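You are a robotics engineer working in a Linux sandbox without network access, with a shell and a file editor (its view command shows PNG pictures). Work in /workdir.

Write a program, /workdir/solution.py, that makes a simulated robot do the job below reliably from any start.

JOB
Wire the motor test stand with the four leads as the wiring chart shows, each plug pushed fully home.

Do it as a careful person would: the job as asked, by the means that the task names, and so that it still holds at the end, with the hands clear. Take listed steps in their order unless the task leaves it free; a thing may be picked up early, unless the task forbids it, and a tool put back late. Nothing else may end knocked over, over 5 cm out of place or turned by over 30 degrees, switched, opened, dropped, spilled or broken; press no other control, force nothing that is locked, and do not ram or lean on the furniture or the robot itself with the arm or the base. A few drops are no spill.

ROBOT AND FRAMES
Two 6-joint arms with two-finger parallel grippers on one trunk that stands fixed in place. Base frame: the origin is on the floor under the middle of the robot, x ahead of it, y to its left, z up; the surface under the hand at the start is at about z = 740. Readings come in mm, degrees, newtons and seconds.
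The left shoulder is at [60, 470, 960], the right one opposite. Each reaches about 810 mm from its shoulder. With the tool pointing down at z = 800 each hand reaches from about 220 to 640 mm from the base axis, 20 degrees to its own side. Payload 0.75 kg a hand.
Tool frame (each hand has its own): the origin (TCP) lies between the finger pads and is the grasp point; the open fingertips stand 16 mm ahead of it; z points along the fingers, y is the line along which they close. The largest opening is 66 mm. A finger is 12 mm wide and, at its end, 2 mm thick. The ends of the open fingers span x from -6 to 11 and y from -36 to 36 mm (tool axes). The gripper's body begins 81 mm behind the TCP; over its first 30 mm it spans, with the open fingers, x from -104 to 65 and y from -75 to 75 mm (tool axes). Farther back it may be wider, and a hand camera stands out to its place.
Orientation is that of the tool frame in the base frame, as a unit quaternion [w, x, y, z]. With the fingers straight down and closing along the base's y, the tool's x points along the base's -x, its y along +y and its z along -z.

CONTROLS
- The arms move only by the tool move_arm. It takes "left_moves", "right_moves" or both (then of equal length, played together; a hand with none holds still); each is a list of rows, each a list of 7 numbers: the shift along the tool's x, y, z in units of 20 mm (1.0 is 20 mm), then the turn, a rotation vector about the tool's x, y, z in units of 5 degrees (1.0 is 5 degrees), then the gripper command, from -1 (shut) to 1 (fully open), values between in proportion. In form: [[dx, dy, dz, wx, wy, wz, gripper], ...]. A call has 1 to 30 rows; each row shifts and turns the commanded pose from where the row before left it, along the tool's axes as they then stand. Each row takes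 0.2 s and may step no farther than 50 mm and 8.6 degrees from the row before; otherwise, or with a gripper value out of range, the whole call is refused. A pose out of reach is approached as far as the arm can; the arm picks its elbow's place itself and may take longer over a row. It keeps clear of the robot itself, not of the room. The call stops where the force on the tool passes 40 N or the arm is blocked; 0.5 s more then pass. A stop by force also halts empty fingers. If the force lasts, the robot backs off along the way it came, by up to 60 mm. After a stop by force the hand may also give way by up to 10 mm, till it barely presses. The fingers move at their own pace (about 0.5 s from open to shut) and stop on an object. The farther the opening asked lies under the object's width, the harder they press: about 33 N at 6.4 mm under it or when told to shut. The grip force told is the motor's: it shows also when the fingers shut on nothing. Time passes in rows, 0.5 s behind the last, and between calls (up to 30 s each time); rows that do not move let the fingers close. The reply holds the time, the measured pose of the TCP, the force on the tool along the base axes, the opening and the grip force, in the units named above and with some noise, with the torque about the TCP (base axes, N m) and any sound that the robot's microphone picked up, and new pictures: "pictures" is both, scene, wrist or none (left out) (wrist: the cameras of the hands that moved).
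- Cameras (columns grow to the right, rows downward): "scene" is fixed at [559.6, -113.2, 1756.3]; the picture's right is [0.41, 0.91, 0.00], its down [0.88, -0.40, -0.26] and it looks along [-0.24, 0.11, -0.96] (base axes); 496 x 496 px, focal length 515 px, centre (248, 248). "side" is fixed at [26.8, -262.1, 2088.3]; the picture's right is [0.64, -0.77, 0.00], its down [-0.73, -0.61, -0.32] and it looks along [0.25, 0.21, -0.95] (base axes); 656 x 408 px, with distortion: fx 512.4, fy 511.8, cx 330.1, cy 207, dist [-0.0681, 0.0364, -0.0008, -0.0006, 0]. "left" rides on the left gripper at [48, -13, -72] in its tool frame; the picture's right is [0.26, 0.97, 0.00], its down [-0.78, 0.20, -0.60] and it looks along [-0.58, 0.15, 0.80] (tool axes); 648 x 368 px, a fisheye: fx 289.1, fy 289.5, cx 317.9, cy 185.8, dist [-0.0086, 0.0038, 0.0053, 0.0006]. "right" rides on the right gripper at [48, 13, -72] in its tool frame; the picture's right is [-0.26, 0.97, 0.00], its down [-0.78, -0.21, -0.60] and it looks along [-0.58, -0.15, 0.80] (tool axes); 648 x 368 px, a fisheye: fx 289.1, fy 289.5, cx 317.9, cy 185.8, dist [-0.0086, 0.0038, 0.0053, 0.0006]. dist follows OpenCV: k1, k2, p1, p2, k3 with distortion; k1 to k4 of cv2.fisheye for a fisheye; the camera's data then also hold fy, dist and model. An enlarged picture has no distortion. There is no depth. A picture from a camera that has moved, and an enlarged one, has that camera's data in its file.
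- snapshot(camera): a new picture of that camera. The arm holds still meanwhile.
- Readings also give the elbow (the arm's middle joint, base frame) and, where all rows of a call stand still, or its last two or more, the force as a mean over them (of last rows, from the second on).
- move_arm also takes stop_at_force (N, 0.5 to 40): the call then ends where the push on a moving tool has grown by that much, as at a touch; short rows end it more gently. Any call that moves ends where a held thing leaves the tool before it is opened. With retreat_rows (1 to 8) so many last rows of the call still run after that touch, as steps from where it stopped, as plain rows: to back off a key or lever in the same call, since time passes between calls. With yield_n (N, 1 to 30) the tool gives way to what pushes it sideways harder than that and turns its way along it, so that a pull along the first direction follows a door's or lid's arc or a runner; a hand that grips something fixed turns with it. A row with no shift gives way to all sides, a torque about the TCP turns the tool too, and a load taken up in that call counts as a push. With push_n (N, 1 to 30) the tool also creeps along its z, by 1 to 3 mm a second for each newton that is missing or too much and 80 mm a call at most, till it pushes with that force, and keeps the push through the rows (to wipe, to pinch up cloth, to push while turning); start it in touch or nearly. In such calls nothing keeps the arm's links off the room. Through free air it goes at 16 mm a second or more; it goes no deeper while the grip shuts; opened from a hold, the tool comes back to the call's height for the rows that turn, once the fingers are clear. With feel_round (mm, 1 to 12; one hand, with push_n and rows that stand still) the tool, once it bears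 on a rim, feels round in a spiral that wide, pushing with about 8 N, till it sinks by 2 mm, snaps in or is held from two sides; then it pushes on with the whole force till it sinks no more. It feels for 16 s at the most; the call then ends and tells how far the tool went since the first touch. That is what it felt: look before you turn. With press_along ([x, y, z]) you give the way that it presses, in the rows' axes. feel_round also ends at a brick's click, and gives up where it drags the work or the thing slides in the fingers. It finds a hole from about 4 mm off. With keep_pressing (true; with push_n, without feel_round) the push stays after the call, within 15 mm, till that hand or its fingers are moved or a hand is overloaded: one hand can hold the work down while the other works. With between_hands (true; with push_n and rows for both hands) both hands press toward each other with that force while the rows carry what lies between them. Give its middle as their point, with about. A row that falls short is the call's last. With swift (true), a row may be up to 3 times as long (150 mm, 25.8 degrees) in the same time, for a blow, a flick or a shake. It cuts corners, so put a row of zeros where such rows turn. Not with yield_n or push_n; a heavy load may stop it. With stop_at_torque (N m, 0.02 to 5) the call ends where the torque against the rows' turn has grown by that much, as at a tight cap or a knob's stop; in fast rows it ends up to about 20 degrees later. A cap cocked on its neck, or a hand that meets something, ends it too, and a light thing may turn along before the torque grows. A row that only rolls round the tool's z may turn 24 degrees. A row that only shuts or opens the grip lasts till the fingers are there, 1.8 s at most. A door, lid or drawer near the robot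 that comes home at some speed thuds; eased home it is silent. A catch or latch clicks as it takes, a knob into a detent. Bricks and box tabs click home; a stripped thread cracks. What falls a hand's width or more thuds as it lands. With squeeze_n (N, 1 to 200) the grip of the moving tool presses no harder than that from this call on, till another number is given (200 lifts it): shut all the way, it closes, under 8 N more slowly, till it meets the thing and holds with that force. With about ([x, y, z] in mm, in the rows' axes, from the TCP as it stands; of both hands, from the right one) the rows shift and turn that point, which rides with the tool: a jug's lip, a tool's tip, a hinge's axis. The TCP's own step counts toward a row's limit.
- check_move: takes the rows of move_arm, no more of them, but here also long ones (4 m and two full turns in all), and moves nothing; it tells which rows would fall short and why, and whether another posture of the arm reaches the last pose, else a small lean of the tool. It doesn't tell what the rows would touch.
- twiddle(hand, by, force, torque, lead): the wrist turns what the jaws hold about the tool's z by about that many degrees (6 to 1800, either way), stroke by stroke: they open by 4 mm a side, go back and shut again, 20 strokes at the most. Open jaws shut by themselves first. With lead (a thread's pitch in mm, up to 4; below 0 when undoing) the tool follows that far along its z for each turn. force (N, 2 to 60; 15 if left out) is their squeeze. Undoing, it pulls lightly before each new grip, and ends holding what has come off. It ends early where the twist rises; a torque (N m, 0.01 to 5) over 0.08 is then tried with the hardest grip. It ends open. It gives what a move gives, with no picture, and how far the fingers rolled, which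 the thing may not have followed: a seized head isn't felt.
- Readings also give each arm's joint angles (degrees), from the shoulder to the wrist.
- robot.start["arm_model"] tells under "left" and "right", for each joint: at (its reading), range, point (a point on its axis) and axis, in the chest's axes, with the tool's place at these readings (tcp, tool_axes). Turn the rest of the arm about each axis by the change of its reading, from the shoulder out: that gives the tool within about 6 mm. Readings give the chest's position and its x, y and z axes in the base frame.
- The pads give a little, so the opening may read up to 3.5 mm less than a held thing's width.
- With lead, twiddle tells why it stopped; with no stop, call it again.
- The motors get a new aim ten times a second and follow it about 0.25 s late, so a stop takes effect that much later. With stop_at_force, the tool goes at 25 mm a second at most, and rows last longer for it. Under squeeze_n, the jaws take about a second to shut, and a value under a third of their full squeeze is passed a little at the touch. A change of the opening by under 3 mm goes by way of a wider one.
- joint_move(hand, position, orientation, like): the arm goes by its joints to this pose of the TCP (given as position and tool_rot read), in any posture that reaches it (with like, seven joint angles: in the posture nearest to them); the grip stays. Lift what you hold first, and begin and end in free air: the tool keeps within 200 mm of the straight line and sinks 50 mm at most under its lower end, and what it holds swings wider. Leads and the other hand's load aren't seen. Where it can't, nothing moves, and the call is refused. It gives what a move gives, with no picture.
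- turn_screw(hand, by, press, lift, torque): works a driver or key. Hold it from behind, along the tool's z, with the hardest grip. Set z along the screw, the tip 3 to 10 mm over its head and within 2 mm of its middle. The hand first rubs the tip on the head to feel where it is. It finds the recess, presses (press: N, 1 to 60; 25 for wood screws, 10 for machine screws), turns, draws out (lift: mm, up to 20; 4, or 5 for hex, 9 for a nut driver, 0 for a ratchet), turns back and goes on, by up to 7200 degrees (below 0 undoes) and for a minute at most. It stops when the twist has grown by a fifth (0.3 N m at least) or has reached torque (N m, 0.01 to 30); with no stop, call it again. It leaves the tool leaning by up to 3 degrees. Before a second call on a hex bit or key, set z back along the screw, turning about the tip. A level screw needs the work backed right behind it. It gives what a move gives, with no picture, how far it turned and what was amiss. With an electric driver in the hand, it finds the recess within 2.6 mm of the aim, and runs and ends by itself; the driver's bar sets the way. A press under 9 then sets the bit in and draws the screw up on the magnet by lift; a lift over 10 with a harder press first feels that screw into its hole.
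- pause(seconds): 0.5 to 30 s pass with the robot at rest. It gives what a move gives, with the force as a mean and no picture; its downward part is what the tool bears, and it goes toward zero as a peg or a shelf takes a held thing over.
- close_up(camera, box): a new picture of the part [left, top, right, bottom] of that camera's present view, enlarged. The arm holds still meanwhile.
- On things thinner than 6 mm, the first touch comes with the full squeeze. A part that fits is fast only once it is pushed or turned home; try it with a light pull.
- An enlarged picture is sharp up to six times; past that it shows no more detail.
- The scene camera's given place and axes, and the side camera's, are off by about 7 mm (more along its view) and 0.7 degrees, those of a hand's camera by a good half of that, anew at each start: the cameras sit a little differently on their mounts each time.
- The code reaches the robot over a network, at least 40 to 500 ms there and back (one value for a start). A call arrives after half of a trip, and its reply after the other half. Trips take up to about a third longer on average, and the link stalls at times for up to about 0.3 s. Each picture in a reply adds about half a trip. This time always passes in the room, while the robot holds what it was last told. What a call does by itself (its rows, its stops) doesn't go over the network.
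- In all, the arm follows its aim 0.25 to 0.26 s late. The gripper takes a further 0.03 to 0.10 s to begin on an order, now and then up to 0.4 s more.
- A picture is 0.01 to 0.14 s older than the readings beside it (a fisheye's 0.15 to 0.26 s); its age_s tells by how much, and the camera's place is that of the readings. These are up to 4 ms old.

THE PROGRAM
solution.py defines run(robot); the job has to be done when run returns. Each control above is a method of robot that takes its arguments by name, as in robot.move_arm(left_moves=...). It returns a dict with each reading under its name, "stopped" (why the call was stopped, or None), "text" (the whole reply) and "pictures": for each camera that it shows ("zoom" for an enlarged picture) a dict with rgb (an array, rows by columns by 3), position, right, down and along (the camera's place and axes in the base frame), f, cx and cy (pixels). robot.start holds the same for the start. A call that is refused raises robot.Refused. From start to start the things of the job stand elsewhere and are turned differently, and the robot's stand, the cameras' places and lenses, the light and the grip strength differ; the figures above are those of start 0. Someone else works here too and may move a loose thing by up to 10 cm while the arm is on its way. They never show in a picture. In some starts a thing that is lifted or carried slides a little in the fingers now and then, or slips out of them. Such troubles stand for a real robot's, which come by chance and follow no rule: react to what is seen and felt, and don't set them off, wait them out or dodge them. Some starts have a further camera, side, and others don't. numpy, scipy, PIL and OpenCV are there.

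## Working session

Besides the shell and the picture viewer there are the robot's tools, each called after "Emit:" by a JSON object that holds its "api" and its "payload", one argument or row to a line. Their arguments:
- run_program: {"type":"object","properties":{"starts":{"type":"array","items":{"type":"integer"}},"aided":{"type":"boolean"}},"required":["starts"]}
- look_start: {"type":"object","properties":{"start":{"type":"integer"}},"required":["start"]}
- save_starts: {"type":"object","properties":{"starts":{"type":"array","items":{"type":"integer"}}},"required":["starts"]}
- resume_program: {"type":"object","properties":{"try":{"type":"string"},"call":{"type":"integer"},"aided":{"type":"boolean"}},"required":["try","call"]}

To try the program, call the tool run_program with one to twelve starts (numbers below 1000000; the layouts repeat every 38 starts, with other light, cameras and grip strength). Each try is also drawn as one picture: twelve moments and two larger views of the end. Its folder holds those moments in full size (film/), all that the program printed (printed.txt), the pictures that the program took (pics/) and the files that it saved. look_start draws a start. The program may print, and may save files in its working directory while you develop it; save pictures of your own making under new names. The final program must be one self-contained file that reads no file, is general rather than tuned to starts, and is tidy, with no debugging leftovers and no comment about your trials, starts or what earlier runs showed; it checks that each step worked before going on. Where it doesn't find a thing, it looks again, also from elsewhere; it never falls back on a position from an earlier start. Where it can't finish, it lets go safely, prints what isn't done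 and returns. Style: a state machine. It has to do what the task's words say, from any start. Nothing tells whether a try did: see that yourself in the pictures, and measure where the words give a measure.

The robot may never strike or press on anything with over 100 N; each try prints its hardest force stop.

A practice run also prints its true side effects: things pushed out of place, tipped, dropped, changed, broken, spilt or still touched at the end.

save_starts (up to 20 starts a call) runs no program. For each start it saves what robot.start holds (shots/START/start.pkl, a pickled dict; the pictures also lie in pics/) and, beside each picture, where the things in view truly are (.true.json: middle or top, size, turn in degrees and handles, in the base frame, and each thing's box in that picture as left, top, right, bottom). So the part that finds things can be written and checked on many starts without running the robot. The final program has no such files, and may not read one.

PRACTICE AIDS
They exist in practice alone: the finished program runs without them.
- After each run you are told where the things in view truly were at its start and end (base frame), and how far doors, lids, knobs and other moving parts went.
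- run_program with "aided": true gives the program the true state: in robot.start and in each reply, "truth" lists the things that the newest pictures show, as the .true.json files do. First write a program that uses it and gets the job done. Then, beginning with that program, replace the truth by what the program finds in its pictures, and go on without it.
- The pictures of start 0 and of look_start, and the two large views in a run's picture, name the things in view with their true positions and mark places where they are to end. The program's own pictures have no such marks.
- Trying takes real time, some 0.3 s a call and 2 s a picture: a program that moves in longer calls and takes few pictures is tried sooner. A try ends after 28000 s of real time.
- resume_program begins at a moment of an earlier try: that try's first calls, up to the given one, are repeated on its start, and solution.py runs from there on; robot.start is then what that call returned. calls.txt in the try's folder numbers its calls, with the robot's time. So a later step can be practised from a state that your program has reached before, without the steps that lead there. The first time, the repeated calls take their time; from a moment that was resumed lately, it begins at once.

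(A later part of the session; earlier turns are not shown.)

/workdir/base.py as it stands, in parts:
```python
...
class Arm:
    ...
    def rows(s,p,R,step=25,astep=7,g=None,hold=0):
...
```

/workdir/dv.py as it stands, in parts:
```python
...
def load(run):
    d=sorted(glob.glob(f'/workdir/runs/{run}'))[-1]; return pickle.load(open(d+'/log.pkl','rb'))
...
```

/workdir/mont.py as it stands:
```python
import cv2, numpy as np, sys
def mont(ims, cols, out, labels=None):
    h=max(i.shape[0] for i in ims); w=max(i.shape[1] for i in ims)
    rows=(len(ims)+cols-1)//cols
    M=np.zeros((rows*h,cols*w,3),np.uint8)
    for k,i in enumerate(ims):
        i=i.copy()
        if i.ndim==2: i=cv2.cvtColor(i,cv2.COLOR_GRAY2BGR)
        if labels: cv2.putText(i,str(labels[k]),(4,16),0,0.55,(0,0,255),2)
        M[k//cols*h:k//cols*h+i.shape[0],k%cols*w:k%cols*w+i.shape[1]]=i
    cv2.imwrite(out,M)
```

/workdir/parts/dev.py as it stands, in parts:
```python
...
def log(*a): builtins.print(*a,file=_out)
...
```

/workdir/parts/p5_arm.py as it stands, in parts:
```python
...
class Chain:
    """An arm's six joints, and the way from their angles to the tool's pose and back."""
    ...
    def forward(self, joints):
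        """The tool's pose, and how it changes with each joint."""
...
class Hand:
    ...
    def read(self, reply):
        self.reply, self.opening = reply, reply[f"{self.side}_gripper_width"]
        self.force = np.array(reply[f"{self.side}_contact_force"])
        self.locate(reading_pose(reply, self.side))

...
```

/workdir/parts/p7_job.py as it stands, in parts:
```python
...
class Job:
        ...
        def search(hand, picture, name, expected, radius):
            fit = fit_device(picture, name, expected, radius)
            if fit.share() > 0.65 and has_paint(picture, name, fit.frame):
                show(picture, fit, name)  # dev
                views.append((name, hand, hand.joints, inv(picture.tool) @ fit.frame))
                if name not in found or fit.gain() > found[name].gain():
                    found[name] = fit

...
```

```bash
cd /workdir; cat > summ.py <<'E'
import sys,re,glob
for d in sorted(glob.glob(f'runs/{sys.argv[1]}')):
    print('=====',d); out=''; t=0; a=float(sys.argv[2]) if len(sys.argv)>2 else 0; b=float(sys.argv[3]) if len(sys.argv)>3 else 1e9; last=None; rel=''
    for l in open(d+'/log.txt'):
        m=re.match(r'   (\d+\.\d) [lr] at',l)
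        if m: t=float(m[1])
        if not a<=t<=b: continue
        if m:
            if 'STOP' in l: out+='!STOP '
            if 'heard' in l: out+='('+re.search(r"heard: ([^']*)",l)[1]+') '
        elif l.startswith('STATE'):
            s=l.split()[1]
            if s!='choose': out+=s+' '
        elif l.startswith('  PLAN') and 'close' in l:
            out+=f'\n{t:.0f} '+re.sub(r' +',' ',l[7:].split(' post')[0]).replace('. ',' ')+': '
        elif 'inspect' in l:
            m=re.match(r'  \[(\d+)\] inspect (\w+) (\S+) (\S+):',l)
            if m[1]!=last: out+=f'[{m[1]} {m[2]} {m[3]}] '
            last=m[1]
        elif l.startswith(('LAY','NOTE')): out+=re.sub(r' +',' ',l.strip())[:70]+' '
    print(out)
E
python summ.py 020_start9 0 2500 | cut -c1-330; python summ.py 020_start6 0 1500| cut -c1-330
```

```text
===== runs/020_start9
prepare find_devices survey approach 
198 orange [464 129 749.] -> servo 0 left direct st -17 op 35 dep 6.8 roll 0 tilt 20 yaw 0 hind 0.0 cost 0.0: grasp carry align push !STOP align push !STOP align lay_down LAY at [315. 51.95 750.5 ] -1.4514330298004554 approach approach 
359 orange [ 420 -246 748.] -> motor 0 right direct st -17 op 35 dep 6.8 roll 0 tilt 20 yaw 0 hind 0.0 cost 0.0: grasp carry align push align push align push align lay_down LAY at [ 315. -110.15 750.5 ] 0.5274583559384163 approach approach 
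571 yellow [ 326 -286 746.] -> motor 0 right direct st -17 op 30 dep 4.3 roll 0 tilt 20 yaw 0 hind 0.0 cost 0.0: grasp carry align push align push !STOP release [247 yellow -1.03] [248 yellow -1.05] [249 yellow -0.97] approach 
732 yellow [321 217 747.] -> servo 0 left direct st -17 op 30 dep 4.3 roll 0 tilt 20 yaw 0 hind 0.0 cost 0.0: grasp carry align push !STOP release [288 yellow -1.24] [289 yellow -1.18] [290 yellow -1.18] approach 
838 grey [399 -41 744.] -> servo 0 left direct st -17 op 35 dep 0.3 roll 0 tilt 20 yaw 0 hind 0.2 cost 0.8: grasp carry align push release [320 grey -2.67] [321 grey -2.72] [322 grey -2.78] approach 
930 grey [352 312 745.] -> jog b 0 left direct st -17 op 35 dep 4.8 roll 0 tilt 20 yaw 0 hind 0.0 cost 0.0: grasp carry align push (snap) release [353 grey -0.19] approach 
1018 grey [522 228 773.] -> servo 1 left direct st -17 op 35 dep 4.8 roll 0 tilt 20 yaw 0 hind 0.0 cost 0.2: grasp push release [371 grey -0.97] [372 grey -1.13] [373 grey -1.11] 
1068 grey [522 230 775.] -> servo 2 left SHIFT st -17 op 35 dep 6.3 roll 0 tilt 20 yaw 0 hind 0.0 cost 8.2: grasp lay_down LAY at [440. 281.54 748.5 ] 2.1018635435072177 !STOP approach survey approach 
1131 green [ 392 -392 744.] -> motor 0 right direct st -17 op 37 dep 3.3 roll 0 tilt 20 yaw 0 hind 0.0 cost 0.0: grasp carry align push release [421 green -1.00] [422 green -0.92] [423 green -0.98] approach 
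1238 green [421 224 745.] -> servo 0 left direct st -17 op 37 dep 3.3 roll 0 tilt 20 yaw 0 hind 0.0 cost 0.0: grasp carry align push !STOP release [459 green -0.75] [460 green -0.69] [461 green -0.78] 
1332 green [522 170 774.] -> servo 1 left direct st -17 op 37 dep 3.3 roll 0 tilt 20 yaw 0 hind 0.0 cost 0.0: grasp push release [479 green -0.80] [480 green -0.70] [481 green -0.85] approach 
1388 orange [297 -85 749.] -> servo 1 left direct st -17 op 35 dep 4.5 roll -7 tilt 20 yaw 0 hind 0.0 cost 1.1: grasp carry align push align push !STOP align lay_down LAY at [390. 51.09 750.5 ] -1.3870153450985923 approach approach 
1520 green [ 522 -228 771.] -> motor 1 right direct st -22 op 37 dep 3.3 roll 0 tilt 20 yaw 0 hind 0.0 cost 0.5: grasp push release [547 green -0.87] [548 green -1.02] [549 green -0.95] approach 
1586 grey [519 227 775.] -> servo 3 left direct st -17 op 35 dep 4.8 roll 0 tilt 20 yaw 0 hind 0.0 cost 0.0: grasp push release [568 grey -0.37] survey approach 
1680 orange [371 50 752.] -> servo 2 left SHIFT st -8 op 35 dep 8.0 roll 0 tilt 0 yaw 0 hind 0.0 cost 7.9: grasp lay_down LAY at [340. 78.68 750.5 ] 5.276689734891743 approach 
1709 orange [324 76 750.] -> servo 3 left direct st -17 op 35 dep 6.8 roll 0 tilt 20 yaw 0 hind 0.0 cost 0.0: grasp carry align push !STOP align lay_down LAY at [415. 0.13 750.5 ] -1.3113099528329126 approach 
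1797 orange [396 2 750.] -> motor 1 right direct st -17 op 35 dep 6.8 roll 0 tilt 20 yaw 0 hind 0.0 cost 0.0: grasp carry align push align push !STOP (snap) release [677 orange -1.37] [678 orange -1.40] [679 orange -1.28] 
1962 orange [ 520 -110 774.] -> motor 2 right SHIFT st -17 op 35 dep 8.0 roll 0 tilt 20 yaw 0 hind 0.0 cost 8.2: grasp lay_down LAY at [ 440. -108.82 750.5 ] -0.7447285349389391 !STOP approach survey survey approach 
2071 yellow [522 111 775.] -> motor 1 left SHIFT st -17 op 30 dep 5.8 roll 0 tilt 20 yaw 0 hind 0.0 cost 8.5: grasp lay_down LAY at [440. 11.53 748. ] -3.359260901520538 !STOP approach survey approach 
2139 yellow [521 112 775.] -> motor 2 left SHIFT st -17 op 30 dep 5.8 roll 0 tilt 20 yaw 0 hind 0.0 cost 8.2: grasp lay_down LAY at [440. 11.56 748. ] -3.710885749647039 !STOP approach survey approach 
2205 yellow [519 111 775.] -> motor 3 left SHIFT st -17 op 30 dep 5.8 roll 0 tilt 20 yaw 0 hind 0.0 cost 8.2: grasp lay_down LAY at [440. 11.87 748. ] -3.72989013325061 (pop, pop) approach 
2232 yellow [438 25 750.] -> motor 4 right direct st -17 op 30 dep 4.3 roll 0 tilt 20 yaw 0 hind 0.0 cost 0.0: grasp carry align push align lay_down LAY at [ 440. -138.12 748. ] 0.17827299658707343 approach 
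2301 yellow [ 395 -133 753.] -> motor 5 right SHIFT st -17 op 30 dep 7.5 roll 0 tilt 0 yaw 0 hind 0.0 cost 7.0: grasp lay_down LAY at [ 440. -178.05 748. ] -70.81775949599586 approach 
2333 yellow [ 429 -144 754.] -> motor 6 right direct st -17 op 30 dep 4.3 roll 0 tilt 20 yaw 0 hind 0.0 cost 0.0: grasp let_go approach 
2350 yellow [ 429 -144 755.] -> motor 7 right direct st -17 op 30 dep 4.3 roll 0 tilt 20 yaw 0 hind 0.0 cost 0.0: grasp let_go approach 
2367 yellow [ 430 -144 754.] -> motor 8 right SHIFT st -17 op 30 dep 2.5 roll 18 tilt 0 yaw 0 hind 0.0 cost 8.2: grasp lay_down LAY at [ 440. -160.73 748. ] -32.95623260394487 approach survey approach 
2454 orange [ 519 -108 772.] -> motor 3 right direct st -17 op 35 dep 6.8 roll 0 tilt 20 yaw 0 hind 0.0 cost 0.0: grasp push release 
===== runs/020_start6
prepare find_devices survey approach 
146 grey [409 413 743.] -> jog b 0 left direct st -17 op 35 dep 5.2 roll 0 tilt 15 yaw 0 hind 0.0 cost 0.3: grasp carry align push (snap) release [54 grey 0.49] approach 
214 grey [451 58 745.] -> servo 0 left direct st -17 op 29 dep 1.0 roll 14 tilt 20 yaw 0 hind 0.0 cost 5.4: grasp carry align push (snap) release [85 grey 0.15] approach 
284 orange [421 121 748.] -> servo 0 left direct st -17 op 35 dep 7.2 roll 0 tilt 15 yaw 0 hind 0.0 cost 0.6: grasp carry align push !STOP align lay_down LAY at [390. 63.91 750.5 ] -0.505777692284589 approach approach 
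368 orange [ 376 -249 747.] -> motor 0 right direct st -17 op 35 dep 6.8 roll 0 tilt 20 yaw 0 hind 0.0 cost 0.0: grasp carry align push align push align lay_down LAY at [ 340. -274.52 750.5 ] 1.5141922662763958 approach survey approach 
522 yellow [310 254 745.] -> servo 0 left direct st -26 op 24 dep 4.3 roll 0 tilt 20 yaw 0 hind 0.0 cost 1.4: grasp carry align push align push align push align push align push release [306 yellow 0.05] approach 
697 yellow [ 272 -243 746.] -> motor 0 right direct st -17 op 30 dep 4.3 roll 0 tilt 20 yaw 0 hind 0.0 cost 0.0: grasp carry align push !STOP release [346 yellow -1.15] [347 yellow -1.24] [348 yellow -1.08] 
771 yellow [ 469 -212 774.] -> motor 1 right direct st -17 op 30 dep 4.3 roll 0 tilt 20 yaw 0 hind 0.0 cost 0.1: grasp push release [366 yellow -0.97] [367 yellow -1.00] [368 yellow -0.92] 
810 yellow [ 469 -212 774.] -> motor 2 right SHIFT st -17 op 30 dep 5.8 roll 0 tilt 20 yaw 0 hind 0.0 cost 8.4: grasp lay_down LAY at [ 390. -135.47 748. ] 0.215904128360688 !STOP approach survey approach 
871 green [329 410 745.] -> servo 0 left direct st -17 op 37 dep 3.3 roll 0 tilt 20 yaw 0 hind 0.0 cost 0.0: grasp carry align push align push (snap) !STOP release [432 green -0.98] [433 green -1.06] [434 green -1.08] approach 
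975 green [ 337 -202 744.] -> motor 0 right direct st -17 op 37 dep 3.3 roll 0 tilt 20 yaw 0 hind 0.0 cost 0.0: grasp carry align lay_down LAY at [ 390. -267.8 747. ] -0.7269248100777368 approach 
1012 green [ 379 -299 744.] -> motor 1 right direct st -17 op 37 dep 3.3 roll 0 tilt 20 yaw 0 hind 0.0 cost 0.0: grasp carry align push (snap) release [479 green -1.08] [480 green -1.18] [481 green -1.10] approach 
1095 orange [340 21 749.] -> servo 1 left direct st -17 op 35 dep 2.3 roll 0 tilt 20 yaw 0 hind 0.8 cost 1.4: grasp carry align push (snap) !STOP release [517 orange 0.16] approach 
1172 orange [ 248 -269 748.] -> motor 1 right direct st -17 op 35 dep 4.5 roll -7 tilt 20 yaw 0 hind 0.0 cost 1.1: grasp carry align push !STOP release [554 orange -2.53] [555 orange -2.58] [556 orange -2.28] 
1245 orange [ 466 -151 774.] -> motor 2 right SHIFT st -17 op 35 dep 8.0 roll 0 tilt 20 yaw 0 hind 0.0 cost 8.2: grasp lay_down LAY at [390. -75.98 750.5 ] 0.2845037281093295 approach survey approach 
1316 orange [ 341 -160 748.] -> motor 3 right direct st -17 op 35 dep 2.3 roll 0 tilt 20 yaw 0 hind 0.8 cost 1.4: grasp carry align push release [605 orange -2.91] [606 orange -3.00] [607 orange -2.63] approach 
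1399 green [466 128 772.] -> servo 1 left direct st -17 op 37 dep 3.3 roll 0 tilt 20 yaw 0 hind 0.0 cost 0.0: grasp push release [626 green -0.64] [627 green -0.65] [628 green -0.78] 
1439 green [464 130 775.] -> servo 2 left SHIFT st -17 op 37 dep 4.8 roll 0 tilt 20 yaw 0 hind 0.0 cost 8.2: grasp lay_down LAY at [390. 132.96 747. ] 1.9688181272291638 !STOP approach survey approach 
```

```bash
cd /workdir; ls -la runs/020_start0 | head -20; head -c 1500 runs/020_start0/calls.txt; echo; sed -n 100,104p runs/020_start0/calls.txt | cut -c1-400; cat > t7.py <<'E'
exec(open('dv.py').read())
start=pickle.load(open('shots/0/start.pkl','rb'))
print(start['arm_model']['left'])
print(start['text'][:1500] if 'text' in start else '')
L,M=load('020_start0'); print(len(M), M[100])
E
python t7.py
```

```text
total 109972
drwxr-xr-x  5 agent agent      4096 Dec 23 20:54 .
drwxr-xr-x 46 agent agent      4096 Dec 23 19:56 ..
-rw-r--r--  1 agent agent     34049 Jan  1  1970 calls.txt
drwxr-xr-x  2 agent agent      4096 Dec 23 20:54 film
-rw-r--r--  1 agent agent   1173179 Jan  1  1970 film.png
-rw-r--r--  1 agent agent 110975423 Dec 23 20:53 log.pkl
-rw-r--r--  1 agent agent    253755 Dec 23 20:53 log.txt
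drwxr-xr-x  2 agent agent     20480 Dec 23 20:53 o
drwxr-xr-x  2 agent agent     45056 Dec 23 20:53 pics
-rw-r--r--  1 agent agent        58 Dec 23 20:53 printed.txt
-rw-r--r--  1 agent agent     72899 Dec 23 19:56 solution.py
1 5.1 s move_arm
2 9.9 s move_arm
3 10.4 s close_up
4 10.8 s close_up
5 11.5 s close_up
6 11.9 s close_up
7 14.2 s move_arm
8 14.5 s close_up
9 22.0 s move_arm
10 22.3 s close_up
11 29.4 s move_arm
12 31.3 s move_arm
13 31.6 s close_up
14 39.0 s move_arm
15 39.2 s close_up
16 43.6 s move_arm
17 43.9 s close_up
18 49.5 s move_arm
19 49.8 s close_up
20 55.6 s move_arm
21 55.9 s close_up
22 63.1 s move_arm
23 66.6 s move_arm
24 66.9 s close_up
25 73.7 s move_arm
26 77.2 s move_arm
27 77.5 s close_up
28 82.3 s move_arm
29 82.6 s close_up
30 89.8 s move_arm
31 92.4 s move_arm
32 92.7 s close_up
33 99.8 s move_arm
34 104.2 s move_arm
35 104.5 s close_up
36 111.0 s move_arm
37 111.3 s close_up
38 118.2 s move_arm
39 118.4 s close_up
40 121.3 s move_arm
41 121.6 s close_up
42 128.8 s move_arm
43 129.8 s move_arm
44 130.1 s close_up
45 132.6 s move_arm
46 132.9 s close_up
47 134.3 s move_arm
48 139.9 s move_arm
49 140.2 s close_up
50 143.0 s move_arm
51 143.3 s close_up
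52 150.5 s move_arm
53 151.5 s move_arm
54 151.8 s close_up
55 154.4 s move_arm
56 154.7 s close_up
57 156.5 s move_arm
58 163.3 s move_arm
59 165.9 s move_arm
60 166.2 s close_up
61 173.1 s move_arm
62 175.5 s move_arm
63 175.8 s close_up
64 177.2 s move_arm
65 178.8 s move_arm
66 179.8 s move_arm
67 180.1 s close_up
68 181.5 s move_arm
69 182.7 s move_arm
70 184.7 s move_arm
71 184.9 s close_up
72 192.0 s move_arm
73 197.0 s move_arm
74 197.2 s close_up
75 199.6 s move_arm
76 200.8 s move_arm
77 201.0 s close_up
78 2
100 219.1 s move_arm
101 219.4 s close_up
102 220.7 s move_arm
103 221.0 s close_up
104 222.2 s move_arm
{'at': [52.31, 19.52, 0.01, 78.59, 0.05, 83.22, 52.13], 'range': [[-175.0, 175.0], [-104.0, 70.0], [0.0, 0.0], [2.0, 178.0], [-175.0, 175.0], [-105.0, 126.0], [-175.0, 175.0]], 'point': [[60.0, 470.0, -48.0], [60.0, 470.0, 0.0], [60.0, 470.0, 0.0], [155.6, 346.2, 262.9], [276.6, 189.6, 234.6], [337.2, 111.2, 220.5], [335.6, 113.1, 115.8]], 'axis': [[0.0, 0.0, -1.0], [0.7914, 0.6113, 0.0], [0.0, 0.0, 0.0], [0.7914, 0.6113, 0.0], [-0.6052, 0.7835, 0.1411], [0.7913, 0.6114, -0.0009], [0.0148, -0.0178, 0.9997]], 'slides': [False, False, False, False, False, False, False], 'tcp': [334.3, 114.8, 20.8], 'tool_axes': [[-0.9999, 0.0022, 0.0141], [0.0024, 0.9998, 0.0178], [-0.014, 0.0178, -0.9997]]}
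clock: 0.0
left_position: [334.2, 114.9, 981.0]
left_tool_rot: [-0.007, 0.001, 1.0, 0.009]
left_contact_force: [0.0, -0.1, -0.9]
left_torque: [-0.02, -0.04, 0.0]
left_gripper_width: 66.0
left_grip_force: 0.1
left_joint angles: [52.3, 19.5, 0.0, 78.6, 0.0, 83.2, 52.1]
left_elbow: [156.1, 346.1, 1223.0]
right_position: [326.9, -133.9, 1037.8]
right_tool_rot: [-0.007, -0.002, 1.0, -0.009]
right_contact_force: [0.3, -0.3, -0.6]
right_torque: [-0.01, 0.08, -0.03]
right_gripper_width: 66.0
right_grip_force: 0.1
right_joint angles: [51.6, 14.7, 0.0, 74.9, 0.0, 91.7, 51.3]
right_elbow: [142.8, -364.9, 1235.0]
chest position: [0.0, 0.0, 959.9]
chest axes: [[1.0, 0.0, 0.0], [0.0, 1.0, 0.0], [0.0, 0.0, 1.0]]
909 {'side': 'left', 'q': array([ 23.98,  24.24, 118.15, -21.63,  20.14,  42.47]), 'lead': array([-0.4 , -0.29,  0.51, -1.05, -1.07,  0.64]), 'F': array([-2.5,  0.7,  4.2]), 'M': array([0.2 , 0.27, 0.05]), 't': 294.1}
```

```bash
cd /workdir; grep -h "STOP" runs/020_start9/log.txt | cut -c60-500 | head -3; cat > t7.py <<'E'
exec(open('dv.py').read())
import re
start=pickle.load(open('shots/0/start.pkl','rb'))
chains={s:Chain(start,s) for s in ('left','right')}
out={}
for k in (0,2,6,9):
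    L,M=load(f'020_start{k}'); del L
    st=None; states=[]
    for l in open(f'runs/020_start{k}/log.txt'):
        if l.startswith('STATE'): st=l.split()[1]; n=len(states)
        elif re.match(r'   \d+\.\d [lr] at',l): states.append((st,n,'STOP' in l))
    assert len(states)==len(M)
    for m,s in zip(M,states): m['state']=s
    out[k]=M
pickle.dump(out,open('moves020.pkl','wb'))
E
python t7.py; cat > t8.py <<'E'
exec(open('dv.py').read())
start=pickle.load(open('shots/0/start.pkl','rb'))
chains={s:Chain(start,s) for s in ('left','right')}
out=pickle.load(open('moves020.pkl','rb'))
def tau(m):
    J=chains[m['side']].forward(m['q'])[1]
    return np.degrees(J[:3].T@m['F'])/1000+J[3:].T@m['M']
for k,M in out.items():
  for side in ('left','right'):
    A=[];B=[]
    for a,b,c in zip(M,M[1:],M[2:]):
        if a['state']==b['state']==c['state'] and a['state'][0]=='push' and not c['state'][2] and a['side']==side and np.abs(c['lead']).max()>0 and np.abs(c['q']-b['q']).max()<2:
            A.append(c['lead']-b['lead']);B.append(tau(b)-tau(a))
    A,B=np.array(A),np.array(B)
    K=(A*B).sum(0)/(A*A).sum(0)
    print(k,side,len(A),'K',K.round(3),'res',(B-A*K).std(0).round(3),'sd',B.std(0).round(3))
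M=out[0]
seq=[m for m in M if 537<m['t']<593]
for a,b,p in zip(seq,seq[1:],[seq[0]]+seq): print(a['t'],'lead',b['lead'],'tau',tau(a),'dq',a['q']-p['q'])
print(seq[0]['q'])
E
python t8.py
```

```text
4.4  6.1  0.6] w 20.0 g 28.1 STOP stopped in row 1 (left hand): the force on the tool passed its limit at 40 N (the readings are from after the stop); the commanded pose is now the measured one ['stops so far: 1, the hardest at 40 N', 'stopped in row 1 (left hand): the force on the tool passed its limit at 40 N (the readings are from after the stop); the commanded pose is now the measured one']
10.7  10.6   1.4] w 20.0 g 27.7 STOP stopped in row 1 (left hand): the force on the tool passed its limit at 40 N (the readings are from after the stop); the commanded pose is now the measured one ['stops so far: 2, the hardest at 40 N', 'stopped in row 1 (left hand): the force on the tool passed its limit at 40 N (the readings are from after the stop); the commanded pose is now the measured one']
 [5.4 3.2 3.1] w 15.0 g 27.6 STOP stopped in row 1 (right hand): the force on the tool passed its limit at 40 N (the readings are from after the stop); the commanded pose is now the measured one ['stops so far: 3, the hardest at 40 N', 'stopped in row 1 (right hand): the force on the tool passed its limit at 40 N (the readings are from after the stop); the commanded pose is now the measured one']
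0 left 257 K [ 0.7  -0.21  1.25 -0.13 -2.23  0.01] res [0.68 1.29 2.13 0.17 1.15 0.07] sd [0.69 1.29 2.14 0.17 1.26 0.07]
0 right 105 K [-0.01  0.27 -0.62 -0.15 -0.14  0.03] res [0.4  0.61 0.86 0.12 0.38 0.07] sd [0.4  0.62 0.86 0.12 0.38 0.07]
2 left 395 K [-0.43  0.22 -0.85 -0.05 -0.73 -0.01] res [0.46 0.75 1.31 0.15 0.66 0.06] sd [0.46 0.75 1.31 0.15 0.69 0.06]
2 right 316 K [-0.24  0.42 -1.16 -0.08 -0.44  0.01] res [0.36 0.59 1.01 0.13 0.41 0.07] sd [0.36 0.59 1.01 0.14 0.42 0.07]
6 left 277 K [-0.61 -0.16 -0.3  -0.07 -1.47  0.01] res [0.46 1.04 1.78 0.17 0.94 0.07] sd [0.46 1.04 1.78 0.17 0.98 0.07]
6 right 365 K [-0.19  0.68 -1.22 -0.15 -0.55 -0.  ] res [0.41 0.67 1.14 0.15 0.46 0.08] sd [0.41 0.67 1.14 0.16 0.47 0.08]
9 left 615 K [-0.19 -0.29 -0.3  -0.09 -1.48 -0.  ] res [0.48 0.97 1.63 0.15 0.89 0.07] sd [0.48 0.97 1.63 0.15 0.95 0.07]
9 right 385 K [ 0.01  0.85 -1.13 -0.13 -0.78  0.02] res [0.43 0.93 1.65 0.15 0.91 0.07] sd [0.43 0.94 1.66 0.15 0.93 0.07]
537.5 lead [-0.49  0.77 -0.25  0.13  0.09 -0.22] tau [-0.65  1.34  3.61  0.2   2.65 -0.06] dq [0. 0. 0. 0. 0. 0.]
538.4 lead [-0.45  0.85 -0.39  0.01  0.21 -0.11] tau [-0.11  0.66  1.82  0.23  1.39  0.02] dq [-0.26 -0.05  0.12  0.02 -0.13 -0.12]
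539.4 lead [-0.49  0.91 -0.49  0.54  0.46 -0.32] tau [ 0.82 -1.21 -0.7   0.1  -0.09 -0.07] dq [-0.09  0.09 -0.1  -0.65 -0.44  0.16]
540.9 lead [-0.48  1.07 -0.65  0.27  0.47 -0.33] tau [-0.17 -0.25  1.35  0.    1.34 -0.04] dq [-0.11  0.01 -0.01  0.38 -0.11 -0.15]
542.4 lead [-0.37  1.16 -0.73  0.24  0.46 -0.4 ] tau [-0.17 -0.13  2.02  0.08  1.92 -0.  ] dq [-0.18 -0.    0.04  0.   -0.06  0.07]
543.9 lead [-0.38  1.18 -0.84  0.23  0.37 -0.57] tau [ 0.35 -0.24  1.99  0.32  1.93  0.03] dq [ 0.01  0.12 -0.08 -0.01 -0.04  0.03]
545.4 lead [-0.42  1.1  -0.72  0.39  0.28 -0.63] tau [-0.46  0.43  3.74  0.3   3.26  0.03] dq [ 0.07  0.11 -0.22 -0.23 -0.02 -0.08]
546.9 lead [-0.49  1.08 -0.7   0.38  0.2  -0.67] tau [-0.2  -0.3   2.34  0.25  2.28  0.07] dq [-0.03  0.04 -0.09  0.01  0.03 -0.04]
548.4 lead [-0.58  0.94 -0.44  0.39 -0.11 -0.67] tau [-0.21  0.28  4.27  0.41  3.67  0.09] dq [ 0.01  0.14 -0.26 -0.03  0.22 -0.03]
549.9 lead [-0.67  0.85 -0.31  0.39 -0.3  -0.68] tau [-1.81  0.97  4.87  0.06  4.02  0.09] dq [-0.    0.04 -0.07  0.01  0.03 -0.02]
551.4 lead [-0.74  0.75 -0.14  0.37 -0.49 -0.76] tau [-0.77  0.77  4.97  0.35  4.15  0.19] dq [-0.02  0.06 -0.12  0.01  0.07  0.07]
552.9 lead [-0.8   0.73 -0.12  0.36 -0.59 -0.83] tau [-0.69  0.08  4.54  0.28  4.02  0.15] dq [-0.    0.04 -0.07  0.01  0.03 -0.02]
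554.4 lead [-0.85  0.4   0.55  0.37 -1.17 -0.75] tau [-0.47  0.15  4.94  0.42  4.41  0.19] dq [-0.03  0.35 -0.72 -0.03  0.54 -0.16]
555.9 lead [-0.93  0.26  0.86  0.41 -1.46 -0.73] tau [-1.5  -0.33  4.48  0.06  4.27  0.19] dq [-0.03  0.04 -0.09  0.01  0.03 -0.04]
557.4 lead [-0.99  0.26  0.95  0.23 -1.72 -0.4 ] tau [ 0.45 -2.17  1.36  0.17  2.31  0.23] dq [-0.08 -0.09  0.18  0.19 -0.19 -0.35]
558.9 lead [-0.86  0.27  0.9   0.01 -1.42 -0.35] tau [ 0.5  -2.53  0.94  0.06  2.07  0.13] dq [-0.28 -0.03  0.07  0.27 -0.51 -0.2 ]
560.4 lead [-0.93  0.23  0.96 -0.02 -1.6  -0.57] tau [ 1.58 -4.14 -1.15  0.23  0.88  0.29] dq [-0.05  0.14 -0.24  0.02  0.09  0.02]
561.9 lead [-1.05  0.26  0.81  0.02 -1.63 -0.62] tau [ 1.14 -3.65 -0.83  0.14  0.94  0.3 ] dq [-0.02 -0.12  0.28 -0.07 -0.35 -0.14]
563.5 lead [-1.15  0.2   0.64  0.27 -1.35 -0.69] tau [ 1.69 -6.4  -4.01 -0.16 -0.78  0.19] dq [-0.05  0.06  0.12 -0.18 -0.43 -0.1 ]
565.0 lead [-1.32  0.14  0.76  0.46 -1.71 -0.94] tau [ 1.18 -3.1   0.25  0.24  1.63  0.24] dq [ 0. -0.  0. -0. -0.  0.]
566.5 lead [-1.39  0.16  0.71  0.39 -1.82 -0.92] tau [ 1.72 -3.28  1.2   0.44  2.63  0.29] dq [-0.1  -0.09  0.19  0.25 -0.29 -0.26]
568.1 lead [-1.48  0.26  0.33  0.46 -1.49 -1.14] tau [ 2.42 -6.87 -4.04  0.1  -0.61  0.36] dq [-0.1  -0.05  0.21  0.27 -0.42 -0.02]
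569.6 lead [-1.63  0.25  0.25  0.65 -1.59 -1.33] tau [ 1.74 -4.13 -0.4   0.3   1.47  0.31] dq [-0.06 -0.07  0.21  0.07 -0.28 -0.25]
571.0 lead [-1.82  0.17  0.32  0.88 -1.86 -1.66] tau [ 1.27 -2.72  2.69  0.55  3.53  0.33] dq [-0.03  0.04 -0.11  0.14  0.11 -0.12]
572.6 lead [-1.84  0.16  0.32  0.51 -1.96 -1.34] tau [ 2.84 -4.87 -1.    0.57  1.3   0.39] dq [-0.23 -0.05  0.05  0.76 -0.18 -0.78]
574.0 lead [-1.97  0.11  0.44  0.54 -2.3  -1.38] tau [ 0.71 -2.01  4.45  0.61  4.92  0.4 ] dq [-0.04  0.05 -0.12  0.15  0.08 -0.25]
575.6 lead [-2.04  0.05  0.57  0.42 -2.55 -1.43] tau [ 2.2  -3.36  3.27  0.78  4.49  0.34] dq [-0.12 -0.03  0.03  0.39 -0.13 -0.29]
577.2 lead [-2.07 -0.06  0.76  0.16 -2.83 -1.09] tau [ 2.5  -4.47  0.33  0.56  2.36  0.27] dq [-0.14  0.09 -0.19  0.4   0.03 -0.57]
578.7 lead [-2.24 -0.04  0.62  0.56 -2.85 -1.37] tau [ 2.5  -3.49  2.64  0.81  3.99  0.31] dq [-0.09 -0.12  0.29  0.01 -0.46 -0.12]
580.2 lead [-2.22 -0.    0.46  0.4  -2.61 -1.54] tau [ 3.56 -6.35 -2.29  0.66  0.75  0.4 ] dq [-0.24 -0.03  0.1   0.57 -0.47 -0.08]
581.9 lead [-2.22 -0.07  0.6   0.12 -2.84 -0.93] tau [ 3.12 -5.12  0.15  0.76  2.42  0.37] dq [-0.25  0.1  -0.22  0.75  0.01 -1.09]
583.4 lead [-2.26 -0.12  0.66 -0.1  -2.94 -0.97] tau [ 3.79 -6.25 -1.01  0.9   1.85  0.43] dq [-0.2  -0.11  0.17  0.67 -0.3  -0.35]
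584.9 lead [-2.41 -0.29  0.91  0.05 -3.27 -1.28] tau [ 2.56 -4.56  1.73  0.9   3.6   0.53] dq [-0.08  0.06 -0.17  0.33  0.12 -0.15]
586.4 lead [-2.47 -0.27  0.81 -0.09 -3.26 -1.31] tau [ 3.38 -8.18 -2.67  0.78  1.24  0.61] dq [-0.14 -0.09  0.19  0.48 -0.31 -0.43]
587.9 lead [-2.65 -0.2   0.56  0.09 -3.18 -1.7 ] tau [ 3.28 -6.45  0.2   1.05  2.99  0.61] dq [-0.04 -0.06  0.15  0.08 -0.2  -0.16]
589.4 lead [-2.63 -0.33  0.77 -0.18 -3.36 -1.27] tau [ 2.65 -4.71  4.26  1.14  5.94  0.6 ] dq [-0.18  0.04 -0.18  0.58  0.13 -0.95]
590.9 lead [-2.76 -0.33  0.74  0.   -3.42 -1.67] tau [ 2.96 -4.17  4.29  1.24  5.48  0.59] dq [-0.07 -0.08  0.15  0.27 -0.21 -0.17]
[ 55.59  55.8   55.39 -19.37  57.88  63.57]
```

```bash
cd /workdir; cat > t7.py <<'E'
exec(open('dv.py').read())
import re
out=pickle.load(open('moves020.pkl','rb')); P={}
for k in (0,2,6,9):
    L,M=load(f'020_start{k}'); P[k]=[dict(t=e['t'],q=e['q'],side=e['side']) for e in L]; del L
pickle.dump(P,open('pics020.pkl','wb'))
E
python t7.py; cat > t8.py <<'E'
exec(open('dv.py').read())
import itertools as it
start=pickle.load(open('shots/0/start.pkl','rb'))
chains={s:Chain(start,s) for s in ('left','right')}
out=pickle.load(open('moves020.pkl','rb')); P=pickle.load(open('pics020.pkl','rb'))
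def tau(m):
    J=chains[m['side']].forward(m['q'])[1]
    return np.degrees(J[:3].T@m['F'])/1000+J[3:].T@m['M']
seqs=[]
for k,M in out.items():
    pic={p['t']:p['q'] for p in P[k]}
    for key,g in it.groupby(range(len(M)),key=lambda i:M[i]['state'][:2]):
        if key[0]!='push': continue
        g=list(g); cmd=None; rows=[]
        for i in g[:-1]:
            a,b,p=M[i],M[i+1],M[i-1]
            if a['state'][2] or not np.abs(b['lead']).max(): break
            before=pic.get(p['t'],p['q'])
            step=b['lead']+a['q']-before-a['lead']
            if np.abs(step).max()>1.2: break
            cmd=(before+a['lead'] if cmd is None else cmd)+step
            rows.append((cmd-pic.get(a['t'],a['q']),tau(a),step,pic.get(a['t'],a['q']),a['t'],a['F'],a['M']))
        if len(rows)>8: seqs.append((k,M[g[0]]['side'],rows))
pickle.dump(seqs,open('seqs.pkl','wb'))
for k in out:
  for side in ('left','right'):
    A=np.concatenate([(lambda x:x-x.mean(0))(np.array([r[0] for r in s[2]])) for s in seqs if s[:2]==(k,side)])
    B=np.concatenate([(lambda x:x-x.mean(0))(np.array([r[1] for r in s[2]])) for s in seqs if s[:2]==(k,side)])
    K=(A*B).sum(0)/(A*A).sum(0)
    print(k,side,len(A),'K',np.degrees(K).round(0),'res',(B-A*K).std(0).round(2),'sd',B.std(0).round(2),'lead sd',A.std(0))
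for s in seqs:
    if s[0]==0 and 537<s[2][0][4]<540:
        for r,p in zip(s[2],[s[2][0]]+s[2]): print(r[4],'lead',r[0],'tau',r[1],'step',r[2][:3],'dq',(r[3]-p[3])[:3])
E
python t8.py
```

```text
0 left 271 K [ -97. -158. -120.  -35.  -38.  -14.] res [0.58 1.72 1.86 0.24 1.14 0.1 ] sd [1.13 1.79 1.97 0.32 1.26 0.14] lead sd [0.57 0.19 0.32 0.35 0.81 0.43]
0 right 109 K [ -61. -181. -216.  -38. -119.   -5.] res [0.29 0.59 0.83 0.2  0.5  0.06] sd [0.46 1.03 1.83 0.29 1.13 0.07] lead sd [0.34 0.27 0.43 0.3  0.49 0.3 ]
2 left 425 K [ -73.  -29. -210.  -35. -120.   -7.] res [0.35 0.92 1.26 0.22 0.85 0.07] sd [0.56 0.92 2.02 0.29 1.21 0.08] lead sd [0.34 0.21 0.43 0.31 0.41 0.26]
2 right 334 K [ -70.  -76. -218.  -37. -119.   -6.] res [0.3  0.67 0.93 0.28 0.75 0.1 ] sd [0.71 0.73 2.45 0.39 1.37 0.1 ] lead sd [0.53 0.22 0.6  0.41 0.55 0.38]
6 left 293 K [ -64.   37. -208.  -34.  -97.  -10.] res [0.38 1.08 1.53 0.25 1.15 0.09] sd [0.6  1.09 2.33 0.31 1.42 0.1 ] lead sd [0.42 0.24 0.48 0.32 0.49 0.29]
6 right 386 K [ -75.   18. -264.  -43. -119.   -8.] res [0.32 0.74 1.03 0.28 0.96 0.08] sd [0.67 0.74 2.71 0.39 1.38 0.09] lead sd [0.45 0.21 0.54 0.36 0.48 0.33]
9 left 628 K [ -68.  -77. -169.  -20. -135.   -7.] res [0.36 0.88 1.41 0.21 0.93 0.07] sd [0.55 0.92 2.08 0.23 1.41 0.08] lead sd [0.35 0.21 0.52 0.21 0.45 0.3 ]
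9 right 401 K [ -71.   -4. -211.  -36.  -98.   -9.] res [0.36 1.1  1.53 0.25 1.31 0.07] sd [0.64 1.1  2.5  0.29 1.67 0.08] lead sd [0.42 0.2  0.54 0.25 0.61 0.31]
537.5 lead [-0.49  0.77 -0.25  0.13  0.09 -0.22] tau [-0.65  1.34  3.61  0.2   2.65 -0.06] step [-0.21  0.02  0.  ] dq [0. 0. 0.]
538.4 lead [-0.45  0.85 -0.39  0.01  0.21 -0.11] tau [-0.11  0.66  1.82  0.23  1.39  0.02] step [-0.21  0.04 -0.01] dq [-0.26 -0.05  0.12]
539.4 lead [-0.47  0.92 -0.44  0.49  0.47 -0.2 ] tau [ 0.82 -1.21 -0.7   0.1  -0.09 -0.07] step [-0.13  0.15 -0.2 ] dq [-0.11  0.08 -0.15]
540.9 lead [-0.45  1.12 -0.67  0.25  0.49 -0.29] tau [-0.17 -0.25  1.35  0.    1.34 -0.04] step [-0.09  0.18 -0.12] dq [-0.1  -0.02  0.12]
542.4 lead [-0.34  1.24 -0.8   0.2   0.44 -0.35] tau [-0.17 -0.13  2.02  0.08  1.92 -0.  ] step [-0.06  0.14 -0.12] dq [-0.17  0.02  0.  ]
543.9 lead [-0.38  1.33 -1.01  0.23  0.38 -0.5 ] tau [ 0.35 -0.24  1.99  0.32  1.93  0.03] step [ 0.    0.17 -0.23] dq [ 0.04  0.08 -0.02]
545.4 lead [-0.4   1.3  -0.94  0.41  0.32 -0.57] tau [-0.46  0.43  3.74  0.3   3.26  0.03] step [-0.    0.09 -0.2 ] dq [ 0.01  0.12 -0.27]
546.9 lead [-0.46  1.36 -1.05  0.48  0.32 -0.65] tau [-0.2  -0.3   2.34  0.25  2.28  0.07] step [-0.07  0.08 -0.13] dq [-0.    0.02 -0.02]
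548.4 lead [-0.52  1.34 -0.96  0.51  0.16 -0.72] tau [-0.21  0.28  4.27  0.41  3.67  0.09] step [-0.07  0.08 -0.12] dq [-0.01  0.11 -0.21]
549.9 lead [-0.59  1.34 -0.98  0.55  0.09 -0.82] tau [-1.81  0.97  4.87  0.06  4.02  0.09] step [-0.07  0.06 -0.11] dq [ 0.    0.06 -0.09]
551.4 lead [-0.66  1.29 -0.87  0.59 -0.05 -0.92] tau [-0.77  0.77  4.97  0.35  4.15  0.19] step [-0.07  0.06 -0.11] dq [ 0.    0.12 -0.22]
552.9 lead [-0.72  1.3  -0.89  0.62 -0.11 -1.02] tau [-0.69  0.08  4.54  0.28  4.02  0.15] step [-0.07  0.05 -0.1 ] dq [-0.01  0.04 -0.07]
554.4 lead [-0.75  1.06 -0.44  0.62 -0.53 -1.02] tau [-0.47  0.15  4.94  0.42  4.41  0.19] step [-0.07  0.05 -0.1 ] dq [-0.04  0.29 -0.55]
555.9 lead [-0.81  1.05 -0.4   0.65 -0.64 -1.12] tau [-1.5  -0.33  4.48  0.06  4.27  0.19] step [-0.08  0.01  0.  ] dq [-0.02  0.02 -0.04]
557.4 lead [-0.84  1.09 -0.32  0.41 -0.97 -0.74] tau [ 0.45 -2.17  1.36  0.17  2.31  0.23] step [-0.12  0.02  0.  ] dq [-0.09 -0.02 -0.08]
558.9 lead [-0.68  1.03 -0.2   0.14 -0.83 -0.64] tau [ 0.5  -2.53  0.94  0.06  2.07  0.13] step [-0.13  0.02  0.  ] dq [-0.28  0.08 -0.12]
560.4 lead [-0.73  1.1  -0.27  0.06 -0.9  -0.8 ] tau [ 1.58 -4.14 -1.15  0.23  0.88  0.29] step [-0.11  0.03  0.  ] dq [-0.06 -0.04  0.06]
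561.9 lead [-0.82  1.16 -0.37 -0.   -1.05 -0.8 ] tau [ 1.14 -3.65 -0.83  0.14  0.94  0.3 ] step [-0.11  0.03  0.  ] dq [-0.01 -0.03  0.1 ]
563.5 lead [-0.92  1.16 -0.66  0.26 -0.68 -0.85] tau [ 1.69 -6.4  -4.01 -0.16 -0.78  0.19] step [-0.11  0.03  0.  ] dq [-0.01  0.03  0.29]
565.0 lead [-1.1   1.17 -0.68  0.45 -0.93 -1.07] tau [ 1.18 -3.1   0.25  0.24  1.63  0.24] step [-0.18  0.    0.  ] dq [-0.   -0.01  0.02]
566.5 lead [-1.15  1.13 -0.56  0.25 -1.22 -1.07] tau [ 1.72 -3.28  1.2   0.44  2.63  0.29] step [-0.18  0.    0.  ] dq [-0.12  0.04 -0.13]
568.1 lead [-1.22  1.33 -1.07  0.27 -0.78 -1.21] tau [ 2.42 -6.87 -4.04  0.1  -0.61  0.36] step [-0.18  0.    0.  ] dq [-0.11 -0.2   0.51]
569.6 lead [-1.33  1.34 -1.11  0.3  -0.98 -1.28] tau [ 1.74 -4.13 -0.4   0.3   1.47  0.31] step [-0.18  0.    0.  ] dq [-0.07 -0.01  0.04]
571.0 lead [-1.47  1.33 -1.08  0.38 -1.24 -1.5 ] tau [ 1.27 -2.72  2.69  0.55  3.53  0.33] step [-0.18  0.    0.  ] dq [-0.05  0.01 -0.03]
572.6 lead [-1.49  1.32 -1.09  0.05 -1.36 -1.23] tau [ 2.84 -4.87 -1.    0.57  1.3   0.39] step [-0.18  0.    0.  ] dq [-0.16  0.01  0.01]
574.0 lead [-1.62  1.36 -1.13  0.07 -1.59 -1.21] tau [ 0.71 -2.01  4.45  0.61  4.92  0.4 ] step [-0.19  0.    0.  ] dq [-0.05 -0.04  0.04]
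575.6 lead [-1.71  1.32 -1.01  0.05 -1.86 -1.37] tau [ 2.2  -3.36  3.27  0.78  4.49  0.34] step [-0.19  0.    0.  ] dq [-0.1   0.05 -0.12]
577.2 lead [-1.71  1.28 -0.97 -0.18 -1.95 -0.97] tau [ 2.5  -4.47  0.33  0.56  2.36  0.27] step [-0.19  0.    0.  ] dq [-0.18  0.03 -0.04]
578.7 lead [-1.9   1.28 -1.06  0.26 -2.03 -1.36] tau [ 2.5  -3.49  2.64  0.81  3.99  0.31] step [-0.24 -0.02  0.  ] dq [-0.05 -0.02  0.09]
580.2 lead [-1.86  1.27 -1.13  0.06 -1.81 -1.61] tau [ 3.56 -6.35 -2.29  0.66  0.75  0.4 ] step [-0.23 -0.02  0.  ] dq [-0.27 -0.01  0.07]
581.9 lead [-1.86  1.34 -1.23 -0.19 -1.91 -1.03] tau [ 3.12 -5.12  0.15  0.76  2.42  0.37] step [-0.24 -0.02  0.  ] dq [-0.24 -0.09  0.09]
583.4 lead [-1.89  1.39 -1.25 -0.55 -2.04 -1.12] tau [ 3.79 -6.25 -1.01  0.9   1.85  0.43] step [-0.24 -0.02  0.  ] dq [-0.21 -0.07  0.02]
584.9 lead [-2.04  1.29 -1.08 -0.41 -2.3  -1.49] tau [ 2.56 -4.56  1.73  0.9   3.6   0.53] step [-0.21 -0.01  0.  ] dq [-0.06  0.1  -0.17]
586.4 lead [-2.09  1.29 -1.08 -0.5  -2.4  -1.52] tau [ 3.38 -8.18 -2.67  0.78  1.24  0.61] step [-0.21 -0.01  0.  ] dq [-0.16 -0.01 -0.  ]
587.9 lead [-2.29  1.45 -1.36 -0.3  -2.5  -1.95] tau [ 3.28 -6.45  0.2   1.05  2.99  0.61] step [-0.2 -0.   0. ] dq [ 0.   -0.16  0.28]
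589.4 lead [-2.28  1.4  -1.26 -0.72 -2.63 -1.48] tau [ 2.65 -4.71  4.26  1.14  5.94  0.6 ] step [-0.2 -0.   0. ] dq [-0.22  0.05 -0.1 ]
590.9 lead [-2.45  1.4  -1.26 -0.54 -2.84 -2.01] tau [ 2.96 -4.17  4.29  1.24  5.48  0.59] step [-0.2 -0.   0. ] dq [-0.04 -0.01  0.  ]
```

```bash
cd /workdir; python summ.py 020_start0 0 1500 | cut -c1-260; grep -n "LAY at" runs/020_start0/log.txt | head -3; awk '/LAY at/{c++} c==1' runs/020_start0/log.txt | head -12 | cut -c1-150; ls runs/020_start0/o | awk -F_ '$1>=124 && $1<=145' | tr '\n' ' '
```

```text
===== runs/020_start0
prepare find_devices survey approach 
166 grey [281 17 745.] -> servo 0 left direct st -17 op 35 dep 4.8 roll 0 tilt 20 yaw 0 hind 0.0 cost 0.0: grasp carry align push (snap) release [54 grey 0.05] approach 
251 grey [442 387 746.] -> jog b 0 left direct st -17 op 35 dep 4.8 roll 0 tilt 20 yaw 0 hind 0.0 cost 0.0: grasp carry align push release [87 grey -0.41] approach 
334 orange [ 428 -321 748.] -> motor 0 right direct st -17 op 35 dep 7.2 roll 0 tilt 15 yaw 0 hind 0.0 cost 0.3: grasp carry align push (snap) !STOP release [124 orange -0.41] approach 
419 orange [419 111 752.] -> servo 0 left SHIFT st -42 op 17 dep 8.0 roll 0 tilt 0 yaw 0 hind 0.0 cost 10.0: grasp lay_down LAY at [390. 47.87 750.5 ] 104.38275264630053 approach (thud) survey approach 
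510 orange [333 138 748.] -> servo 1 left direct st -17 op 35 dep 6.8 roll 0 tilt 20 yaw 0 hind 0.0 cost 0.0: grasp carry align push (snap) !STOP release [178 orange -1.48] [179 orange -1.54] [180 orange -1.56] 
608 orange [468 5 774.] -> servo 2 left SHIFT st -17 op 35 dep 8.0 roll 0 tilt 20 yaw 0 hind 0.0 cost 8.2: grasp lay_down LAY at [390. -69.02 750.5 ] -29.979260222210915 (pop) approach survey approach 
684 yellow [393 122 747.] -> servo 0 left direct st -17 op 30 dep 4.3 roll 0 tilt 20 yaw 0 hind 0.0 cost 0.0: grasp carry align push (snap) release [240 yellow -1.06] [241 yellow -1.00] [242 yellow -1.10] approach 
802 yellow [ 252 -324 747.] -> motor 0 right direct st -17 op 30 dep 4.3 roll 0 tilt 20 yaw 0 hind 0.0 cost 0.1: grasp carry align push (snap) !STOP release [275 yellow -0.49] approach 
894 yellow [468 64 774.] -> servo 1 left direct st -17 op 30 dep 4.3 roll 0 tilt 20 yaw 0 hind 0.0 cost 0.0: grasp push !STOP release [292 yellow -0.36] approach 
942 green [287 285 746.] -> servo 0 left direct st -17 op 37 dep 3.3 roll 0 tilt 20 yaw 0 hind 0.0 cost 0.0: grasp carry align push (snap) release [324 green 0.13] approach 
1029 green [ 332 -323 745.] -> motor 0 right direct st -17 op 37 dep 3.3 roll 0 tilt 20 yaw 0 hind 0.0 cost 0.0: grasp carry align push release [355 green 0.21] approach 
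1118 orange [388 33 749.] -> servo 3 left direct st -17 op 35 dep 2.3 roll 0 tilt 20 yaw 0 hind 0.4 cost 1.0: grasp carry align push align lay_down LAY at [390. 3.66 750.5 ] 31.62471631123893 (pop) approach survey (thud) approach 
1241 orange [426 108 749.] -> servo 4 left direct st -17 op 35 dep 2.3 roll 0 tilt 20 yaw 0 hind 0.8 cost 1.4: grasp carry align push (snap) !STOP release [434 orange -0.96] [435 orange -1.01] [436 orange -0.98] 
1343 orange [469 5 775.] -> servo 5 left SHIFT st -17 op 35 dep 8.0 roll 0 tilt 20 yaw 0 hind 0.0 cost 8.2: grasp lay_down LAY at [390. -44.21 750.5 ] 0.06176775347668726 !STOP approach survey survey survey survey 
573:LAY at [390.    47.87 750.5 ] 104.38275264630053
817:LAY at [390.   -69.02 750.5 ] -29.979260222210915
1708:LAY at [390.     3.66 750.5 ] 31.62471631123893
LAY at [390.    47.87 750.5 ] 104.38275264630053
   450.5 l at [407.1  10.4 764. ] err [ 1.2  4.2 -0.1] F [-6.2 10.5 18.8] w 4.8 g 33.0  ['stops so far: 1, the hardest at 40 N']
   452.9 l at [407.9   9.2 764.5] err [2.  3.  0.5] F [ 5.9 -7.   0.6] w 16.8 g 0.1  ['stops so far: 1, the hardest at 40 N']
   456.1 l at [404.1  12.3 869.4] err [ -3.7   3.1 -20.6] F [ 0.4  0.8 -6.2] w 16.8 g 0.5  ['stops so far: 1, the hardest at 40 N']
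STATE approach
   462.7 l at [387.   38.9 949.9] err [-0.3 -1.5  1.4] F [ 12.7 -18.7   1.7] w 65.7 g 0.1  ['heard: thud', 'stops so far: 1, the hardest at 40 N']
  [127] orange 0.00: share 0.00 n 183 cost 0.2 [390.   50.6 757. ] hd 107.7 [-0.1 -0.1]
STATE survey
   466.8 l at [ 345.5  121.6 1061.4] err [1.3 1.6 2.2] F [ 10.1 -10.9   5.1] w 65.7 g 0.0  ['stops so far: 1, the hardest at 40 N']
   470.2 l at [ 308.8  120.5 1068.1] err [-1.   0.5 -0.5] F [-10.8  10.5  -6.9] w 65.7 g 0.1  ['stops so far: 1, the hardest at 40 N']
   477.7 l at [ 344.8  360.6 1061. ] err [ 0.5 -9.4  1.7] F [ 6.9 -4.7  3.8] w 65.7 g 0.1  ['stops so far: 1, the hardest at 40 N']
   478.7 l at [ 343.3  369.2 1059.4] err [-1.  -0.8  0.1] F [ 5.9 -4.1  4.1] w 65.7 g 0.0  ['stops so far: 1, the hardest at 40 N']
124_inspect_orange_-0.41_0.82.jpg 125_orange_0.92.jpg 126_orange_0.93.jpg 127_orange_0.00.jpg 128_survey.jpg 129_survey.jpg 130_survey.jpg 131_survey.jpg 132_survey.jpg 133_survey.jpg 134_survey.jpg 135_survey.jpg 136_orange_0.94.jpg 137_orange_0.94.jpg 138_orange_0.99.jpg 139_held.jpg 140_both.jpg 141_both.jpg 142_both.jpg 143_both.jpg 144_both.jpg 145_both.jpg 
```

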